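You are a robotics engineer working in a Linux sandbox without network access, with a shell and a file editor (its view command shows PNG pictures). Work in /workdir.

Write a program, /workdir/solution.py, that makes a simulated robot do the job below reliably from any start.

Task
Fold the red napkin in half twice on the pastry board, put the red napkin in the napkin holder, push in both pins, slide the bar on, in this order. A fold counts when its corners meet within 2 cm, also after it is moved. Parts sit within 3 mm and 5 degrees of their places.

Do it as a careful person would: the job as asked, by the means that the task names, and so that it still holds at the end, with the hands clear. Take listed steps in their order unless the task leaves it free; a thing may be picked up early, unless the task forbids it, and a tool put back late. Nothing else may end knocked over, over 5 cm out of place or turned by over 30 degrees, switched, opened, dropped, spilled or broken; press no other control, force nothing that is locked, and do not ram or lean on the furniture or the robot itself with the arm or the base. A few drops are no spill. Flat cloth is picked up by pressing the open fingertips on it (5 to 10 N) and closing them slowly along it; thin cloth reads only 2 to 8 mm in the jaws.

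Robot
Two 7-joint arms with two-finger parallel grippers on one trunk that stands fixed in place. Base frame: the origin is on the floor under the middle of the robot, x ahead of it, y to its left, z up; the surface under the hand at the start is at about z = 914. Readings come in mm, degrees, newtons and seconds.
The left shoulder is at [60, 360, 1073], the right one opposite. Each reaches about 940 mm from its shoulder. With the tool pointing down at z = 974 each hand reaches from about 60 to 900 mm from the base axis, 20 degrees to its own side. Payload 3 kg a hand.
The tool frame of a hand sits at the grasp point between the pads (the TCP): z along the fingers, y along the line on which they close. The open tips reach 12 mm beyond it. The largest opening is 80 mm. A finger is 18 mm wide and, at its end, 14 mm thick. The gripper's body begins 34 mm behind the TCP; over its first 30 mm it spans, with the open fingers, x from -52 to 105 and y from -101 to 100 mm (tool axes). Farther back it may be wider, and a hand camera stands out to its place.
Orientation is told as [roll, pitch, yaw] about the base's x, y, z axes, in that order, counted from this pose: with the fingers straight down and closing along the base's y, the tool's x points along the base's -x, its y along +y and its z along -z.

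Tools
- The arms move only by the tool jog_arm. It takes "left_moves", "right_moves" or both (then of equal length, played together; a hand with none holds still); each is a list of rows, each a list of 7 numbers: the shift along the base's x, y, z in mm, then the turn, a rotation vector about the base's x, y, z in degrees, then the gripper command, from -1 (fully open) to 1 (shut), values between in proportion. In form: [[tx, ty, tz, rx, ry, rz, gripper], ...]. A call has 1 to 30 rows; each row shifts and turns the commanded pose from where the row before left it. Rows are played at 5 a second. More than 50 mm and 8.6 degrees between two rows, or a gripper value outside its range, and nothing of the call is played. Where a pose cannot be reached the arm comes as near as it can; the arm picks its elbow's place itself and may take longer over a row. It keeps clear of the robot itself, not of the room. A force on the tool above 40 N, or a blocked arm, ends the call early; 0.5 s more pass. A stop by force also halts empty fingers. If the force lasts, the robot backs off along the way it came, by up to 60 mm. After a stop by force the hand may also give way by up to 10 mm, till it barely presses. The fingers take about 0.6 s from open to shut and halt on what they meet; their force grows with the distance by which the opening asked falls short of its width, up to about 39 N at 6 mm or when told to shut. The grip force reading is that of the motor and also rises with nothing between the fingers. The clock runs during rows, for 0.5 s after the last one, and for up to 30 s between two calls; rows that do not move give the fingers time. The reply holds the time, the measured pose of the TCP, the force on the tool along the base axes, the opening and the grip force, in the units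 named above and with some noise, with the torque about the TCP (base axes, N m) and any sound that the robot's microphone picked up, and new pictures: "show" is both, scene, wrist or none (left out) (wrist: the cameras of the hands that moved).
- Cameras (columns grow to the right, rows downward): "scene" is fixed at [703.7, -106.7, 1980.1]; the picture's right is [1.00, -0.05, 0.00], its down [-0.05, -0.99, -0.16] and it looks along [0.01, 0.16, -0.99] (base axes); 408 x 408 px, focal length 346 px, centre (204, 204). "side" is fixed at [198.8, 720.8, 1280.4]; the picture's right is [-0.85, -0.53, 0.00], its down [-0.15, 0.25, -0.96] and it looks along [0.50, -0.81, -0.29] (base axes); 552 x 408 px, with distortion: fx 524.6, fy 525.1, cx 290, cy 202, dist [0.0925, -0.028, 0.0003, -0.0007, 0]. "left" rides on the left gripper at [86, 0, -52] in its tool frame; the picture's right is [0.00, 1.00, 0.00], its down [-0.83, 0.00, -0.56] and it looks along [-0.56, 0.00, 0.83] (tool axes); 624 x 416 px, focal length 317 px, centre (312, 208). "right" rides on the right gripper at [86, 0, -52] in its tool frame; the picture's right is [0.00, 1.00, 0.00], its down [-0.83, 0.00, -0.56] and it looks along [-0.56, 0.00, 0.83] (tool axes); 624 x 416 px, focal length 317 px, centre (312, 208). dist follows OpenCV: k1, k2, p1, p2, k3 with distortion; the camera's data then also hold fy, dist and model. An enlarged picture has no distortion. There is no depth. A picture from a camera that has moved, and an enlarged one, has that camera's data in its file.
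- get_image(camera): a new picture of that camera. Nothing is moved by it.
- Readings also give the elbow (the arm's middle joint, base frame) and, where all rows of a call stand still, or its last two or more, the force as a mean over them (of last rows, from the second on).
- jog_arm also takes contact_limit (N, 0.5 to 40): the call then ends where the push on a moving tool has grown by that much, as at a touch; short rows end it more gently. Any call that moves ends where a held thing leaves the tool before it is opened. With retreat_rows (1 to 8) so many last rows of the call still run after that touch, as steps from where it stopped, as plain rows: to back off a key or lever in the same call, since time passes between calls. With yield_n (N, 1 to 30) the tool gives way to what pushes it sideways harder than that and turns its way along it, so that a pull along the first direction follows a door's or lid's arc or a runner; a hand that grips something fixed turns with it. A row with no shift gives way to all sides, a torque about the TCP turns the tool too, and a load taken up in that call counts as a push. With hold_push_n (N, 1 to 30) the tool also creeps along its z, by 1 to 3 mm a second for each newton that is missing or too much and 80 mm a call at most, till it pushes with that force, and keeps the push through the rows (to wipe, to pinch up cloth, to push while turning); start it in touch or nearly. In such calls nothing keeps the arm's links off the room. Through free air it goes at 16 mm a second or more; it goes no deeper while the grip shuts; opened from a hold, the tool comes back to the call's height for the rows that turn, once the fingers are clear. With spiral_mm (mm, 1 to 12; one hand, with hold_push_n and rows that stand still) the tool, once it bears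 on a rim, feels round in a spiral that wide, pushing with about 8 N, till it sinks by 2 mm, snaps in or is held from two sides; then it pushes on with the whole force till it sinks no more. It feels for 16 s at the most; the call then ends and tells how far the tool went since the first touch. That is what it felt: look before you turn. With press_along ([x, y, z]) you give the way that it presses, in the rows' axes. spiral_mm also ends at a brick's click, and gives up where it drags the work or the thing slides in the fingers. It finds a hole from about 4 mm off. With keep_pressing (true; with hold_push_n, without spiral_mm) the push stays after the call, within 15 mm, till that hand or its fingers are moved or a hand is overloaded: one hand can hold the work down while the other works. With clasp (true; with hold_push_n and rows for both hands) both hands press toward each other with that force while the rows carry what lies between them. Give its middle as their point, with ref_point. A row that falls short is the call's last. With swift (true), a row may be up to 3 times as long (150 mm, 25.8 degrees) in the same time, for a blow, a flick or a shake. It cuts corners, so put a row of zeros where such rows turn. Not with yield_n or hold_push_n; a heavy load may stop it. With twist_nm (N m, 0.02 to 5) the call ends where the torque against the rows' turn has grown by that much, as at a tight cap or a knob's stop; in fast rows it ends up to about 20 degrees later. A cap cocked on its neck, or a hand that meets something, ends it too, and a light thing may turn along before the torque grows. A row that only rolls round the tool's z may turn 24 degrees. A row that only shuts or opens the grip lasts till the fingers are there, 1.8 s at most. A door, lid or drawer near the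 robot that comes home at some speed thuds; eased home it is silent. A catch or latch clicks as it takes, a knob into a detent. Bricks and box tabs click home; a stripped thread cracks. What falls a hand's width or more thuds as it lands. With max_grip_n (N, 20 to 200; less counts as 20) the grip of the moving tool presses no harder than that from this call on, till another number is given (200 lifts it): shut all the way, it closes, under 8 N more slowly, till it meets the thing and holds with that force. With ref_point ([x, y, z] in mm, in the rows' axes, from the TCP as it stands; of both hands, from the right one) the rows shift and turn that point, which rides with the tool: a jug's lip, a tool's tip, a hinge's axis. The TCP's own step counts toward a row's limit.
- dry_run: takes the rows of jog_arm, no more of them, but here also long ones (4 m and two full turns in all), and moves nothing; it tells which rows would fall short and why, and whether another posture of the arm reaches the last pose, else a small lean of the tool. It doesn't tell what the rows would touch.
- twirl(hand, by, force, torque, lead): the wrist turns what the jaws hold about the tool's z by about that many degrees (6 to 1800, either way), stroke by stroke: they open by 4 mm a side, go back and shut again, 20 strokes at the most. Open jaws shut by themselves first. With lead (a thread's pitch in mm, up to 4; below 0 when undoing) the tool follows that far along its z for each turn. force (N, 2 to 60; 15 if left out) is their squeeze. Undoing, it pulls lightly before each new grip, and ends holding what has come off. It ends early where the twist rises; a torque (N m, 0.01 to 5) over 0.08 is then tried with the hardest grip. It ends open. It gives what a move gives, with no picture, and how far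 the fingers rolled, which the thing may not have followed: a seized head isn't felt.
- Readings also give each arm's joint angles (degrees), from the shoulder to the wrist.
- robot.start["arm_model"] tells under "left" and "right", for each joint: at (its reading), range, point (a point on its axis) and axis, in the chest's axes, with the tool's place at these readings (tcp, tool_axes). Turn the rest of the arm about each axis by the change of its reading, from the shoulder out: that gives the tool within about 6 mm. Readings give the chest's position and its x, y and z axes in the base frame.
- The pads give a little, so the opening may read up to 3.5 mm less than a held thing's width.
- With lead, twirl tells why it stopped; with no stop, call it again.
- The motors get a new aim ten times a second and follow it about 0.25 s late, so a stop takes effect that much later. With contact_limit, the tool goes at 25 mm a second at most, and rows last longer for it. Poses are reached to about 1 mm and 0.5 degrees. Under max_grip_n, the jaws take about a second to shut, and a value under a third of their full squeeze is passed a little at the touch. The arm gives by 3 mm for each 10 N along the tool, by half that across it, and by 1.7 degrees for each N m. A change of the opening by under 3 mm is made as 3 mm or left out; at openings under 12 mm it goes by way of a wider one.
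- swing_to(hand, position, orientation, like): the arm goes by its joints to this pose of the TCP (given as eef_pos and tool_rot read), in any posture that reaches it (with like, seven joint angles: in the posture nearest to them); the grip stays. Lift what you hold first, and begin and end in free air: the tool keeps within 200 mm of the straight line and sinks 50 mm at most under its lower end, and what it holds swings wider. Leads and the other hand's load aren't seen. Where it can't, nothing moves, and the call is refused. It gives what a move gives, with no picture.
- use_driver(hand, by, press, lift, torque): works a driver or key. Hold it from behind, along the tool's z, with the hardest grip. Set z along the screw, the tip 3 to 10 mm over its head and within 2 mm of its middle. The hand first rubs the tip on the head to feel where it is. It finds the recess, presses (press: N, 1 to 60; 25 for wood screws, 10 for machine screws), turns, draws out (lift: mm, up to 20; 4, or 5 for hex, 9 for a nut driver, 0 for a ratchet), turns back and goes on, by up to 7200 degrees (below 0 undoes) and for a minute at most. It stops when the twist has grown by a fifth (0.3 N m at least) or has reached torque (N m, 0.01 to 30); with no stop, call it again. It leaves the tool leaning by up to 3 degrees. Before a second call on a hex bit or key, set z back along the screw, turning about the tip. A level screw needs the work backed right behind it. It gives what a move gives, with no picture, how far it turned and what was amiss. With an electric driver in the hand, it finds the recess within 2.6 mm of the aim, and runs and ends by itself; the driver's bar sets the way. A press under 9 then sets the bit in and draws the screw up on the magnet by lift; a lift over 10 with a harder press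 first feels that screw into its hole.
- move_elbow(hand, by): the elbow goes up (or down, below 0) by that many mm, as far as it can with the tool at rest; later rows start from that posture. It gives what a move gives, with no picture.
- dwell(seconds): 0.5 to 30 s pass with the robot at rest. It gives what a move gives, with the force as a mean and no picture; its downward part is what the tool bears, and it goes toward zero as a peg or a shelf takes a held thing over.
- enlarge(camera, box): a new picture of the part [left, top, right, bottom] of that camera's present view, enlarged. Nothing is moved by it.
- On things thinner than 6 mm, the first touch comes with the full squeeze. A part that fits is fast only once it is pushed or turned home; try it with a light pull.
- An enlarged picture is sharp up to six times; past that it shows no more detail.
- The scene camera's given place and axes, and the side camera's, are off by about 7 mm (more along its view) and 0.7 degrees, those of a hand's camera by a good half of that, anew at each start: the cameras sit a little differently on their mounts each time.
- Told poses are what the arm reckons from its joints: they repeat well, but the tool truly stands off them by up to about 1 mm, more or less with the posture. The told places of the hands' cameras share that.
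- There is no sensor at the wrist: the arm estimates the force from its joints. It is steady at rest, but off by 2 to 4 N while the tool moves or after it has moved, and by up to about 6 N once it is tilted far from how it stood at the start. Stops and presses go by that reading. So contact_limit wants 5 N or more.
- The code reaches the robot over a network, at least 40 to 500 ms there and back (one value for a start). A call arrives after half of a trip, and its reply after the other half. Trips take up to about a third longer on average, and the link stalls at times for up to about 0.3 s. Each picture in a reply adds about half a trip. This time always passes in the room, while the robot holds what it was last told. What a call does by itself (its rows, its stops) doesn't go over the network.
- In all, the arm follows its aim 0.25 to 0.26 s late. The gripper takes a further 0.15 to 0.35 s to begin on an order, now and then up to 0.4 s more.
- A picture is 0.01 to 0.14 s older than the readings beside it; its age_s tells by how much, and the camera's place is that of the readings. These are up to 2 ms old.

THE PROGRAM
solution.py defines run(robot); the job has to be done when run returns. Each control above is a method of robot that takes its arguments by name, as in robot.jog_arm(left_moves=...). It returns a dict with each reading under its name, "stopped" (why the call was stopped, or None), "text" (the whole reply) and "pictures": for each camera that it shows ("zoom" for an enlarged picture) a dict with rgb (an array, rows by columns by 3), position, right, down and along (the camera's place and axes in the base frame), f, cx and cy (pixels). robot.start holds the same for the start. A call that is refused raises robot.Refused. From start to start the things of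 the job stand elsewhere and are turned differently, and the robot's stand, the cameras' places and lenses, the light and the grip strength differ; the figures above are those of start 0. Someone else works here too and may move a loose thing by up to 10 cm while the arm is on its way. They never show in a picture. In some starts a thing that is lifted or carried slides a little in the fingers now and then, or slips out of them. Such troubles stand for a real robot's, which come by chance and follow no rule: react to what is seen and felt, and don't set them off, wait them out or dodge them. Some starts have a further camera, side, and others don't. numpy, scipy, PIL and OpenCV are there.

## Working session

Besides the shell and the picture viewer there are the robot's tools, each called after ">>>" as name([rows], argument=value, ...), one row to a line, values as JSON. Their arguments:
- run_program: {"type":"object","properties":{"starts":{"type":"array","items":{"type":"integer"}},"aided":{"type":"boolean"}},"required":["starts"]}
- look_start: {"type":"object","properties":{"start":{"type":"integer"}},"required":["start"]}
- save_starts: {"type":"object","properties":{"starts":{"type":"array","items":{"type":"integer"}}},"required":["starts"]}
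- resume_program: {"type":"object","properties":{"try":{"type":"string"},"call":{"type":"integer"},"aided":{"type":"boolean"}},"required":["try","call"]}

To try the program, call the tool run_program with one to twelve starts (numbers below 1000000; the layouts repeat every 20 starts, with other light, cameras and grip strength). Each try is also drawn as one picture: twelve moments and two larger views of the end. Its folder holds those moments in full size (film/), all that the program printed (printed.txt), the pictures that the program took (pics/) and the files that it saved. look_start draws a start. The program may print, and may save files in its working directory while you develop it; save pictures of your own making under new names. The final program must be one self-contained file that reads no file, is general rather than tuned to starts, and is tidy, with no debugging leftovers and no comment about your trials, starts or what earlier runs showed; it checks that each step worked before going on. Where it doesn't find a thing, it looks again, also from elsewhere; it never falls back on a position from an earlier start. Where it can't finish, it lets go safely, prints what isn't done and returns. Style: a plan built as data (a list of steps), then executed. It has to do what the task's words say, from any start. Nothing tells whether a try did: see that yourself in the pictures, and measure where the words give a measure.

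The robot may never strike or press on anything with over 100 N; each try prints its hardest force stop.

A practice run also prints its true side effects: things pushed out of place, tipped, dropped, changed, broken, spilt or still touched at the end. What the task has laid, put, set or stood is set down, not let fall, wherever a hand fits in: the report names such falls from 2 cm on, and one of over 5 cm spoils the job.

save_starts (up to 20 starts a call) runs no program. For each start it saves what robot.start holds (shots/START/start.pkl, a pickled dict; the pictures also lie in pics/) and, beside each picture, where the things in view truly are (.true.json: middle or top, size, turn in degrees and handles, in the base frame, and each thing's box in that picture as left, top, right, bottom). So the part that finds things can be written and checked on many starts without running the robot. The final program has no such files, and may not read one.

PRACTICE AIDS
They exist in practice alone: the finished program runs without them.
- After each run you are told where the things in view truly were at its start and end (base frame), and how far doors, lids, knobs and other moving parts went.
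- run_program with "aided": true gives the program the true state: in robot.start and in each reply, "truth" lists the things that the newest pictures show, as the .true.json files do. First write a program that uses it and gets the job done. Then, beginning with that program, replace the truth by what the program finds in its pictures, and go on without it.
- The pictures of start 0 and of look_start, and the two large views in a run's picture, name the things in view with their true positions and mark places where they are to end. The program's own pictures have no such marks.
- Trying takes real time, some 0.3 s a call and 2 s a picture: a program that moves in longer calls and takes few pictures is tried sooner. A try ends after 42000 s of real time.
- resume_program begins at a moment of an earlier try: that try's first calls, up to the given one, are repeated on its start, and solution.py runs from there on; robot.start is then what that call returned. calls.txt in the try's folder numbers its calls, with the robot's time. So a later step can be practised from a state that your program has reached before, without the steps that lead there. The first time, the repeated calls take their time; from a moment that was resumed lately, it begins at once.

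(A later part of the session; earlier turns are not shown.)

```bash
cd /workdir && ls && cat dev/vary.py && cat src/1_head.py src/2_arms.py
```

```text
build.py
dev
grid.py
pics
runs
shots
solution.py
src
src_v2
src_v3
start0
truth.py
v
SHOTS=['one','smooth_top','comb_u']
PROBE=[]
TRACE=['find_board','napkin_rect','napkin_corner']
def VARY(key): pass
BITE,OFF,ARC=36,12,[[(175, 105), (145, 108)], [(118, 98), (65, 55)], [(32, 30), (28,10)]]
def one(job):
    arms, napkin, board = job.arms, job.napkin, job.board
    h=RIGHT
    arms.opening[h]=BITE+8
    spot=napkin.point(-napkin.length/2+(BITE-8)/2, OFF)
    arms.move({h:(at(spot,CLOTH_TCP+55),tool(napkin.yaw+90,2,napkin.yaw)), LEFT: (vec(640,330,1130),tool(-90))})
    arms.settle([h])
    arms.press({h:7},BOARD_TOP)
    arms.jaws([h],0,rows=2)
    arms.shift({h:18*Z},step=10)
    far = Rect(at(board.point(max(-5, 750 - board.centre[0])), CLOTH_TCP), board.yaw)
    job.napkin=Rect(far.point(-110),0,280,149)
    arms.move({h:(far.point(-258,OFF,57),None)},step=18); job.robot.shot('a0',job)
    for k,leg in enumerate(ARC):
        arms.move({h:(*[far.point(-s,OFF,u) for s,u in leg],tool(far.yaw+90))},step=14); job.robot.shot(f'a{k+1}',job)
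        O=np.array(job.robot.nap['own_corners'],float); job.view(h)
        far=far._replace(centre=at(O[2]-74*far.w,CLOTH_TCP))
        job.napkin=Rect(far.point(-75),far.yaw,180,149)
    arms.jaws([h],50)
    arms.shift({h:50*Z+8*far.u},step=20)
def comb_u(job): comb(job,[LEFT],3,45,72)
TEST=[Step('x',[one,survey,comb_u],tries=1)]
"""Fold the napkin twice, lay it in its holder, push in the pins, slide the bar on.

Everything is found with the two hand cameras, which are first calibrated on the counter.
Neither arm reaches both the parts and the holder, so the left hand sets each part down on
the cleared board and the right hand takes it from there.
Units are mm, degrees and newtons, in the base frame.
"""
import itertools
import math
from contextlib import suppress
from functools import partial
from typing import Callable, NamedTuple, Optional

import cv2
import numpy as np
from scipy.optimize import least_squares, minimize
from scipy.spatial.transform import Rotation

LEFT, RIGHT = HANDS = ("left", "right")
SIDE = {LEFT: 1, RIGHT: -1}
OTHER = {LEFT: RIGHT, RIGHT: LEFT}
X, Y, Z = np.eye(3)

# The robot.
DOWN = np.diag([-1.0, 1.0, -1.0])
SHOULDER = {h: np.array([60.0, 360.0 * SIDE[h], 1073.0]) for h in HANDS}
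FLANGE, WRIST_OFFSET, WRIST_REACH = 207, 88, 703
TIP = 12                # from the TCP to the fingertips
FINGER = (18, 14)       # width and thickness of a fingertip
STIFFNESS = 2.3         # N for each mm that a hand is told to go into a surface
EMPTY_GAP = 0.9         # shut jaws that read less hold nothing

# The things.
COUNTER = 914
NAPKIN = 298
BOARD_SIZE, BOARD_TOP = 350, COUNTER + 12
HOLDER_FLOOR, HOLDER_TOP, HOLDER_INSIDE = COUNTER + 8, COUNTER + 26, 210
BLOCK_TOP, BLOCK_DEPTH = COUNTER + 20, 16
PIN_LENGTH, PIN_RADIUS, PIN_SPACING, SOCKET_DEPTH = 56, 4, 232, 18
BAR_LENGTH, BAR_WIDTH, BAR_HEIGHT = 254, 22, 18


class Failed(Exception):
    """A step did not work."""


# ---------------------------------------------------------------- geometry

def vec(*values):
    return np.array(values, float)


def norm(v):
    return float(np.linalg.norm(v))


def unit(v):
    return v / norm(v)


def at(p, z):
    return vec(p[0], p[1], z)


def heading(v):
    return math.degrees(math.atan2(v[1], v[0]))


def toward(angle):
    return vec(math.cos(math.radians(angle)), math.sin(math.radians(angle)), 0)


def wrap(angle, period):
    return (angle + period / 2) % period - period / 2


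def turn(rotvec):
    return Rotation.from_rotvec(rotvec, degrees=True).as_matrix()


def turn_between(a, b):
    return Rotation.from_matrix(b @ a.T).as_rotvec(degrees=True)


def tool(yaw, lean=0.0, azimuth=None):
    """Axes of a hand that points down, yawed, with its fingers then leant toward an azimuth."""
    azimuth = yaw if azimuth is None else azimuth
    return turn(lean * toward(azimuth - 90)) @ turn(yaw * Z) @ DOWN


def in_reach(hand, p, axes):
    z = axes[:, 2]
    d = p - FLANGE * z - SHOULDER[hand]
    return math.hypot(d @ z, norm(d - (d @ z) * z) - WRIST_OFFSET) < WRIST_REACH


def least_lean(hand, *stops):
    """The smallest lean with which a hand reaches every (point, yaw, azimuth)."""
    for lean in range(41):
        if all(in_reach(hand, p, tool(yaw, lean, azimuth)) for p, yaw, azimuth in stops):
            return lean
    raise Failed(f"the {hand} hand does not reach that far")


def tip_drop(axes, gap):
    """How far the lowest corner of the fingertips lies below the TCP."""
    return float(np.abs(axes[2]) @ [FINGER[0] / 2, gap / 2 + FINGER[1], TIP])


class Rect(NamedTuple):
    """A level rectangle: u runs along its length and w across it, to the left of u."""
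    centre: np.ndarray
    yaw: float
    length: float = 0.0
    width: float = 0.0

    @property
    def u(self):
        return toward(self.yaw)

    @property
    def w(self):
        return toward(self.yaw + 90)

    def point(self, along, across=0.0, up=0.0):
        return self.centre + self.u * along + self.w * across + Z * up

    def corner(self, end, side):
        return self.point(end * self.length / 2, side * self.width / 2)

    def corners(self):
        return np.array([self.corner(end, side) for end in (-1, 1) for side in (-1, 1)])

    def margin(self, p):
        """How far points lie inside the nearest edge."""
        d = p - self.centre
        return np.minimum(self.length / 2 - np.abs(d @ self.u), self.width / 2 - np.abs(d @ self.w))


def bounding_rect(points, yaw=0.0):
    """The smallest rectangle round the points, with u within 45 degrees of yaw."""
    yaw += wrap(cv2.minAreaRect(points[:, :2].astype(np.float32))[2] - yaw, 90)
    axes = turn(yaw * Z)
    low, high = (points @ axes).min(0), (points @ axes).max(0)
    return Rect(axes @ (low + high) / 2, yaw, *(high - low)[:2])


# ---------------------------------------------------------------- motion

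class Arms:
    """Moves the hands to absolute poses, keeping track of what they were last told."""

    def __init__(self, robot):
        self.robot = robot
        self.reply = robot.start
        self.aim = {h: self.pose(h) for h in HANDS}
        self.opening = dict.fromkeys(HANDS, 80)

    def pos(self, hand):
        return vec(*self.reply[hand + "_eef_pos"])

    def pose(self, hand):
        angles = self.reply[hand + "_tool_rot"]
        return self.pos(hand), Rotation.from_euler("xyz", angles, degrees=True).as_matrix() @ DOWN

    def gap(self, hand):
        return self.reply[hand + "_finger_gap"]

    def load(self, hand):
        return self.reply[hand + "_contact_force"][2]

    def holds(self, hand):
        return self.opening[hand] == 0 and self.gap(hand) > EMPTY_GAP

    def play(self, paths, open_to=None, **options):
        """Play equally long lists of poses. Tells whether the hands got to their end.

        With open_to, the jaws open evenly on the way.
        """
        count = len(next(iter(paths.values())))
        grips = {h: 1 - np.linspace(self.opening[h], open_to or self.opening[h], count + 1)[1:] / 40
                 for h in paths}
        self.opening.update({h: open_to or self.opening[h] for h in paths})
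        for first in range(0, count, 30):
            moves = {}
            for hand, path in paths.items():
                poses = [self.aim[hand]] + path[first:first + 30]
                moves[hand + "_moves"] = [
                    np.r_[q - p, turn_between(a, b), grip].tolist()
                    for (p, a), (q, b), grip in zip(poses, poses[1:], grips[hand][first:])]
                self.aim[hand] = poses[-1]
            self.reply = self.robot.jog_arm(**moves, **options)
            astray = any(norm(self.aim[h][0] - self.pos(h)) > 14 for h in paths)
            if self.reply["stopped"] or "out of reach" in self.reply["text"] or astray:
                self.aim.update({h: self.pose(h) for h in paths})
                return False
        return True

    def attempt(self, goals, step=40.0, turn_step=8.2, **options):
        """Take each hand through (waypoints..., end axes or None) in straight lines."""
        routes = {h: [self.aim[h][0], *goal[:-1]] for h, goal in goals.items()}
        turns = {h: np.zeros(3) if goal[-1] is None else turn_between(self.aim[h][1], goal[-1])
                 for h, goal in goals.items()}
        legs = np.max([np.linalg.norm(np.diff(r, axis=0), axis=1) for r in routes.values()], 0)
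        legs += 1e-3
        rows = max(legs.sum() / step, max(norm(t) for t in turns.values()) / turn_step)
        counts = np.ceil(rows * legs / legs.sum()).astype(int)
        paths = {}
        for hand, route in routes.items():
            points = [a + (b - a) * k / n for a, b, n in zip(route, route[1:], counts)
                      for k in range(1, n + 1)]
            paths[hand] = [(p, turn(turns[hand] * k / len(points)) @ self.aim[hand][1])
                           for k, p in enumerate(points, 1)]
        return self.play(paths, **options)

    def move(self, goals, step=40.0, **options):
        if not self.attempt(goals, step, **options):
            raise Failed(self.reply["stopped"] or "a hand fell short of its goal")

    def settle(self, hands):
        """In free air, take out what is left between the aim and the measured pose."""
        for _ in range(3):
            paths = {h: [self.aim[h]] for h in hands
                     if norm((self.aim[h][0] - self.pos(h)) * vec(1, 1, 0.5)) > 0.7
                     or norm(turn_between(self.aim[h][1], self.pose(h)[1])) > 0.35}
            if not paths:
                return
            self.aim.update({h: self.pose(h) for h in paths})
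            self.play(paths)

    def shift(self, offsets, step=40.0):
        self.move({h: (self.aim[h][0] + d, None) for h, d in offsets.items()}, step)

    def jaws(self, hands, opening, rows=1):
        self.opening.update(dict.fromkeys(hands, opening))
        self.play({h: [self.aim[h]] * rows for h in hands})

    def press(self, forces, surface, spots=None):
        """Lower the fingertips on a surface till each hand pushes with its force.

        Gives for each hand the commanded height at which it would just touch.
        """
        spots = spots or {h: self.aim[h][0] for h in forces}
        level = {h: surface + tip_drop(self.aim[h][1], self.opening[h]) for h in forces}
        self.move({h: (at(spots[h], level[h] + 22), at(spots[h], level[h] + 5), None)
                   for h in forces}, step=25)
        free = {h: self.load(h) for h in forces}
        down = {h: 5 + forces[h] / STIFFNESS for h in forces}
        for _ in range(6):
            self.shift({h: -Z * d for h, d in down.items()}, step=4)
            push = {h: self.load(h) - free[h] for h in forces}
            down = {h: float(np.clip((forces[h] - push[h]) / STIFFNESS, -2.5, 2.5))
                    for h in forces if not -1.5 < push[h] - forces[h] < 2}
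            if not down:
                return {h: self.aim[h][0][2] + push[h] / STIFFNESS for h in forces}
        raise Failed("the fingertips do not settle on the surface")

    def feel_in(self, hand):
        """Feel round in a small spiral till the held part drops into place."""
        self.play({hand: [self.aim[hand]] * 2}, hold_push_n=12, spiral_mm=4)
        self.aim[hand] = self.pose(hand)
```

```bash
cd /workdir && cat src/4_cloth.py
```

```text
# ---------------------------------------------------------------- the job

class Job:
    """The robot, and what it has found out so far."""

    def __init__(self, robot):
        self.robot = robot
        self.arms = Arms(robot)
        self.mount = {h: np.zeros(6) for h in HANDS}
        self.stone = {}
        self.board = self.holder = self.napkin = None
        self.surveyed = None    # the arms' reply at the last survey
        self.attempt = 0        # how often the present step has been tried before
        self.stray = None       # where a part was last known to be after it got away

    def view(self, hand):
        picture = self.robot.get_image(camera=hand)["pictures"][hand]
        if hand not in self.stone:
            self.stone[hand] = stone_tone(picture["rgb"])
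        return View(picture, self.arms.pose(hand), self.arms.gap(hand), self.mount[hand],
                    self.stone[hand])


def mirrored(hand, x, y, z, yaw, lean=0.0, azimuth=0.0):
    """A pose given for the left hand, as either hand takes it on its own side."""
    side = SIDE[hand]
    return vec(x, y * side, z), tool(yaw * side, lean, azimuth * side)


def aside(hand):
    return mirrored(hand, 600, 330, 1090, -90)


def reaching(hand, p, yaw, azimuth=None):
    """The most upright axes with that yaw in which a hand reaches a point."""
    azimuth = heading(p - SHOULDER[hand]) if azimuth is None else azimuth
    return tool(yaw, least_lean(hand, (p, yaw, azimuth)), azimuth)


def calibrate(job):
    views = {h: [] for h in HANDS}
    for pose in [(560, 230, 1150, 0), (660, 190, 1030, -60, 20, 120), (700, 210, 1060, -70),
                 (660, 190, 1020, -150)]:
        job.arms.move({h: mirrored(h, *pose) for h in HANDS})
        for hand in HANDS:
            views[hand].append(job.view(hand))
    job.mount = {h: fit_mount(views[h]) for h in HANDS}


# ---------------------------------------------------------------- the napkin

CLOTH_TCP = BOARD_TOP + TIP
BITE1 = 36
BITE2 = 42


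class Fold(NamedTuple):
    arc: list       # legs with a look after each, through (distance short of the far edge, height)
    yaw: float      # of the hands at the end
    lean: float
    ends: dict      # how far past the arc's end and left of the middle each hand goes


FIRST_FOLD = Fold([[(175, 108), (145, 108)], [(118, 96), (72, 48)], [(30, 8)]], 45, 0,
                  {LEFT: (2, 131), RIGHT: (4, -129)})
SECOND_FOLD = Fold([[(175, 110), (145, 110)], [(128, 103), (75, 52)], [(35, 14)]], 65, 20,
                   {LEFT: (1, 54), RIGHT: (4, -56)})


def look_at_board(job):
    for x, y, z in [(700, 130, 1130), (740, 170, 1230), (640, 230, 1230)]:
        job.arms.opening.update(dict.fromkeys(HANDS, 80))
        job.arms.move({h: mirrored(h, x, y, z, -90) for h in HANDS})
        views = [job.view(h) for h in HANDS]
        with suppress(Failed):
            job.board = find_board(views)
            return views
    raise Failed("the pastry board is not in view")


def survey(job):
    """The napkin as it lies on the board; it is looked at anew once the arms have moved."""
    if job.surveyed is not job.arms.reply:
        views = look_at_board(job)
        job.napkin = napkin_rect(napkin_outline(views, job.board), job.board.yaw)
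        job.surveyed = job.arms.reply
    return job.napkin


def measures(job, length, width):
    """Whether the napkin's outline has these shares of its full size."""
    napkin = survey(job)
    return all(-28 < size - share * NAPKIN < 14
               for size, share in ((napkin.length, length), (napkin.width, width)))


def lies_square(job):
    napkin, board = survey(job), job.board
    return (abs(napkin.yaw - board.yaw) < 7 and board.margin(napkin.corners()).min() > -20
            and all(board.margin(napkin.corner(-1, side)) > 14 for side in (-1, 1)))


def lies_lengthwise(job):
    return lies_square(job) and job.napkin.length - job.napkin.width > NAPKIN / 4


def square_up(job):
    """Slide the open napkin wholly on to the board, in line with its edges."""
    arms, board, napkin = job.arms, job.board, job.napkin
    edge = napkin.point(-napkin.length / 2)
    along = max((edge - board.centre) @ board.u, 25 - BOARD_SIZE / 2)
    starts = {h: edge + napkin.u * 190 + napkin.w * 118 * SIDE[h] for h in HANDS}
    ends = {h: board.point(along + 190, 118 * SIDE[h], 2) for h in HANDS}
    arms.opening.update(dict.fromkeys(HANDS, 14))
    farthest = {h: max(starts[h], ends[h], key=lambda p: norm(p - SHOULDER[h])) for h in HANDS}
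    arms.move({h: (starts[h] + 70 * Z, reaching(h, farthest[h] + 70 * Z, -45 * SIDE[h],
                                                -45 * SIDE[h])) for h in HANDS})
    arms.press(dict.fromkeys(HANDS, 4), BOARD_TOP + 1)
    arms.shift({h: ends[h] - starts[h] for h in HANDS}, step=8)
    arms.shift(dict.fromkeys(HANDS, 50 * Z))


def corner_below(job, hand, guess, end):
    """A hand's close look at the napkin's corner on its side, at the near (-1) or far end."""
    outline = napkin_outline([job.view(hand)], job.board)
    return napkin_corner(outline, guess, job.napkin.u * end, job.napkin.w * SIDE[hand])


def pinch_corners(job, guesses, bite, roll, slack):
    """Pinch so much of near corners' diagonals: one fingertip on the cloth, one on the board.

    The roll makes up for the cloth's thickness. Gives the corners' places before the pinch.
    """
    arms, napkin = job.arms, job.napkin
    inward = {h: unit(napkin.u - napkin.w * SIDE[h]) for h in guesses}
    inset = {h: (bite - 8) / 2 * inward[h] for h in guesses}
    arms.opening.update(dict.fromkeys(guesses, bite + 8))
    arms.move({h: (at(p + inset[h], CLOTH_TCP + 55),
                   tool(napkin.yaw - 135 * SIDE[h], roll, heading(inward[h])))
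               for h, p in guesses.items()})
    arms.settle(guesses)
    corners = {h: corner_below(job, h, p, -1) for h, p in guesses.items()}
    arms.press(dict.fromkeys(guesses, 7), BOARD_TOP, {h: corners[h] + inset[h] for h in guesses})
    if slack:
        arms.shift({h: -napkin.w * SIDE[h] * slack for h in guesses}, step=3)
    arms.jaws(guesses, 0, rows=2)
    arms.shift(dict.fromkeys(guesses, 18 * Z), step=10)
    check_held(job, guesses)
    return corners


def check_held(job, hands):
    for hand in hands:
        if not job.arms.holds(hand):
            raise Failed(f"the {hand} hand holds nothing")


def lay_over(job, fold):
    """Draw the held corners back till the far edge is in reach, then lay them on that edge."""
    arms, board, width = job.arms, job.board, job.napkin.width
    half = (fold.ends[LEFT][1] - fold.ends[RIGHT][1]) / 2
    far = Rect(at(board.point(max(-5, 750 - board.centre[0])), CLOTH_TCP), board.yaw)
    job.napkin = job.napkin._replace(yaw=board.yaw)
    arms.move({h: (far.point(-258, half * SIDE[h], 57), None) for h in HANDS}, step=18)
    begin = {h: arms.aim[h][1] for h in HANDS}
    for leg, share in zip(fold.arc, (0.6, 0.88, 1.0)):
        goals = {}
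        for hand in HANDS:
            end_yaw = far.yaw - fold.yaw * SIDE[hand]
            last = far.point(-25, half * SIDE[hand], 50)
            axes = tool(end_yaw, max(fold.lean, least_lean(hand, (last, end_yaw, end_yaw))))
            on, over = share * vec(*fold.ends[hand]) + (0, (1 - share) * half * SIDE[hand])
            goals[hand] = (*[far.point(on - short, over, up) for short, up in leg],
                           turn(share * turn_between(begin[hand], axes)) @ begin[hand])
        arms.move(goals, step=16 if share < 1 else 12)
        check_held(job, HANDS)
        if share < 1:
            with suppress(Failed):
                left, right = [corner_below(job, h, far.point(0, width / 2 * SIDE[h]), 1)
                               for h in HANDS]
                skew = wrap(heading(left - right) - 90 - board.yaw, 360) * width / NAPKIN
                far = Rect(at((left + right) / 2, CLOTH_TCP), board.yaw + skew)
    arms.jaws(HANDS, 50)
    arms.shift({h: 50 * Z + 8 * far.u + 10 * far.w * SIDE[h] for h in HANDS}, step=20)
    job.napkin = Rect(at(far.point(-NAPKIN / 4), BOARD_TOP + 2), far.yaw, NAPKIN / 2, width)


def fold_once(job):
    if not measures(job, 1, 1):
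        raise Failed("the napkin does not lie open")
    pinch_corners(job, {h: job.napkin.corner(-1, SIDE[h]) for h in HANDS}, BITE1, roll=1.2, slack=7)
    lay_over(job, FIRST_FOLD)


def fold_again(job):
    """The corners are so close that the hands pinch in turn and then lean apart."""
    if not lies_lengthwise(job):
        raise Failed("the napkin does not lie folded in half")
    arms, napkin = job.arms, job.napkin
    arms.move({h: (at(napkin.corner(-1, SIDE[h]) + napkin.w * out, CLOTH_TCP + 75),
                   tool(napkin.yaw - 130 * SIDE[h])) for h, out in ((LEFT, 0), (RIGHT, -140))})
    pinch_corners(job, {LEFT: napkin.corner(-1, 1)}, BITE2, roll=2, slack=0)
    arms.move({LEFT: (arms.aim[LEFT][0] - 8 * napkin.w, tool(napkin.yaw - 100, 20))}, step=10)
    pinch_corners(job, {RIGHT: napkin.corner(-1, -1) - 8 * napkin.u}, 40, roll=1.6, slack=7)
    arms.move({RIGHT: (arms.aim[RIGHT][0] + 2 * napkin.w, tool(napkin.yaw + 100, 20))}, step=10)
    lay_over(job, SECOND_FOLD)


def comb(job, hands, layers, slant, inset):
    """Flatten far corners: one fingertip holds the cloth while the other slides out over it."""
    arms, napkin, begin = job.arms, job.napkin, 13
    out = {h: toward(napkin.yaw + slant * SIDE[h]) for h in hands}
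    goals = {h: aside(h) for h in HANDS}
    for hand in hands:
        spot = napkin.corner(1, SIDE[hand]) - inset * out[hand] + 50 * Z
        yaw = napkin.yaw + (slant - 90) * SIDE[hand]
        roll = turn(2 * np.cross(out[hand], Z))
        goals[hand] = spot, roll @ reaching(hand, spot + 36 * out[hand], yaw, yaw)
        arms.opening[hand] = begin
    arms.move(goals)
    arms.press(dict.fromkeys(hands, 7), BOARD_TOP + layers)
    arms.move({h: (arms.aim[h][0] + (80 - begin) / 2 * out[h], None) for h in hands}, 3, open_to=80)
    arms.shift(dict.fromkeys(hands, 40 * Z))


def smooth_corners(job):
    comb(job, HANDS, 1, slant=22, inset=78)


def smooth_corners2(job):
    for hand in HANDS:
        comb(job, [hand], 1, slant=58, inset=70)


def press_crease(job):
    """Flatten the second crease, which swings the upper half into line with the lower."""
    arms, napkin = job.arms, job.napkin
    arms.opening[RIGHT] = 80
    arms.move({RIGHT: (napkin.point(15 - napkin.length / 2, 0, 70), tool(napkin.yaw)),
               LEFT: aside(LEFT)})
    arms.press({RIGHT: 8}, BOARD_TOP + 4)
    arms.shift({RIGHT: 50 * Z})


def smooth_top(job):
    for hand in HANDS:
        comb(job, [hand], 3, slant=45, inset=72)


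def slide_napkin(job, hand, centre, by, surface, end_yaw):
    """Press on the napkin's middle with open fingers, then shift and turn it as one piece."""
    arms = job.arms
    lean = least_lean(hand, (centre + 50 * Z, end_yaw, end_yaw))
    arms.opening[hand] = 80
    arms.move({hand: (at(job.napkin.centre, surface + 60), tool(end_yaw - by, lean)),
               OTHER[hand]: aside(OTHER[hand])})
    arms.press({hand: 8}, surface)
    goal = at(centre, arms.aim[hand][0][2])
    for yaw in (end_yaw - 0.45 * by, end_yaw):
        arms.move({hand: (goal, tool(yaw, lean))}, step=10, turn_step=6.5)
    arms.shift({hand: 50 * Z})


def turn_strip(job):
    """Turn the halved napkin a quarter turn, so that the second fold goes like the first."""
    napkin, board = survey(job), job.board
    if abs(napkin.length - napkin.width) < NAPKIN / 4:
        raise Failed("the napkin does not lie folded in half")
    by = board.yaw - napkin.yaw + (93 if napkin.width > napkin.length else 0)
    slide_napkin(job, LEFT, board.point(min(15, 828 - board.centre[0])), by, BOARD_TOP + 2, board.yaw)


def turn_square(job):
    """Turn the second crease, which wraps all four layers, toward the holder."""
    board = job.board
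    slide_napkin(job, RIGHT, board.point(np.clip(700 - board.centre[0], -60, 0), -20),
                 board.yaw + 92 - job.napkin.yaw, BOARD_TOP + 4, board.yaw + 92)


def look_for_holder(job):
    """Find the holder with the right hand's camera. Gives the view that showed it."""
    middle = job.holder.centre if job.holder else vec(690, -325, 0)
    for x, y, z in [(0, -45, 1095), (0, -120, 1190), (-40, 20, 1190)]:
        job.arms.opening[RIGHT] = 80
        job.arms.move({RIGHT: (at(middle + vec(x, y, 0), z), tool(90)), LEFT: aside(LEFT)})
        view = job.view(RIGHT)
        with suppress(Failed):
            job.holder = find_holder([view])
            return view
    raise Failed("the napkin holder is not in view")


def carry_napkin(job):
    """Pinch the crease that faces the holder and draw the square in, low, so that it stays flat."""
    arms, napkin, holder = job.arms, job.napkin, job.holder
    opening, inset = 48, 16
    spot = napkin.point(0, inset - napkin.width / 2)
    arms.opening[RIGHT] = opening
    arms.move({RIGHT: (at(spot, CLOTH_TCP + 60), tool(napkin.yaw, 2.5, napkin.yaw + 90))})
    arms.press({RIGHT: 8}, BOARD_TOP)
    arms.jaws([RIGHT], 0, rows=2)
    arms.move({RIGHT: (arms.aim[RIGHT][0] + 42 * Z - 10 * napkin.w, None)}, step=12)
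    check_held(job, [RIGHT])
    end = holder.point(0, inset + opening / 2 - napkin.width / 2)
    arms.move({RIGHT: (at(end + 110 * holder.w, CLOTH_TCP + 40),
                       at(end, HOLDER_FLOOR + TIP + 5), tool(holder.yaw))}, step=16)
    check_held(job, [RIGHT])
    arms.jaws([RIGHT], 70)
    arms.shift({RIGHT: 50 * Z}, step=20)


def centred_in_holder(job):
    view = look_for_holder(job)
    holder = job.holder
    napkin = job.napkin = find_checks([view], holder.point(0, 0, 8), holder.yaw)
    return norm((napkin.centre - holder.centre)[:2]) < 7 and abs(napkin.yaw - holder.yaw) < 5


def centre_napkin(job):
    by = job.holder.yaw - job.napkin.yaw
    slide_napkin(job, RIGHT, job.holder.centre, by, HOLDER_FLOOR + 4, 90)
```

>>> resume_program(try="019_start29", call=73, aided=true)

```text
start 29: the program ran to its end; ended at 135 s after 32 calls; force stops 0; side effects: none; picture: runs/020_start29/film.png
truly, at the start (base frame, mm): red napkin middle [746.0, 9.0, 928.0], its own corners [[603.0, 159.0, 927.0], [591.0, -122.0, 927.0], [887.0, -144.0, 927.0], [901.0, 149.0, 926.0]], 98% lying open; pastry board top [714.0, 13.0, 926.0], turned -91.0 degrees; napkin holder top [690.0, -300.0, 922.0], turned 0.0 degrees; weight bar middle [822.0, 307.0, 923.0], turned 4.0 degrees; brass pin middle [677.0, 406.0, 946.0], turned -117.0 degrees; brass pin middle [722.0, 383.0, 946.0], turned -117.0 degrees; bottle stopper middle [661.0, 253.0, 924.0], turned -174.0 degrees; pin block middle [699.0, 394.0, 924.0], turned -27.0 degrees; napkin holder middle [690.0, -300.0, 927.0], turned 0.0 degrees; pastry board middle [714.0, 13.0, 920.0], turned -91.0 degrees
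truly, at the end (base frame, mm): red napkin middle [674.0, 21.0, 930.0], its own corners [[748.0, 89.0, 930.0], [738.0, 89.0, 930.0], [740.0, 94.0, 927.0], [745.0, 97.0, 935.0]], 27% lying open; pastry board top [715.0, 13.0, 926.0], turned -91.0 degrees; napkin holder top [690.0, -300.0, 922.0], turned 0.0 degrees; weight bar middle [822.0, 307.0, 923.0], turned 4.0 degrees; brass pin middle [677.0, 406.0, 946.0], turned -117.0 degrees; brass pin middle [722.0, 383.0, 946.0], turned -117.0 degrees; pastry board middle [715.0, 13.0, 920.0], turned -91.0 degrees; napkin holder middle [690.0, -300.0, 927.0], turned 0.0 degrees; bottle stopper middle [661.0, 253.0, 924.0], turned -174.0 degrees; towel drawer middle [737.0, 172.0, 787.0], slid to 0.0 (shut 0.0, open 380.0); pin block middle [699.0, 394.0, 924.0], turned -27.0 degrees; cutlery drawer middle [736.0, -255.0, 786.0], slid to 0.0 (shut 0.0, open 380.0)
truly, parts that move: cutlery drawer slides from 0 (shut) to 380 (open) mm: 0 at the start, 0 to 0 on the way, 0 at the end; towel drawer slides from 0 (shut) to 380 (open) mm: 0 at the start, 0 to 0 on the way, 0 at the end; wrap drawer slides from 0 (shut) to 380 (open) mm: 0 at the start, 0 to 0 on the way, 0 at the end
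Done.
```

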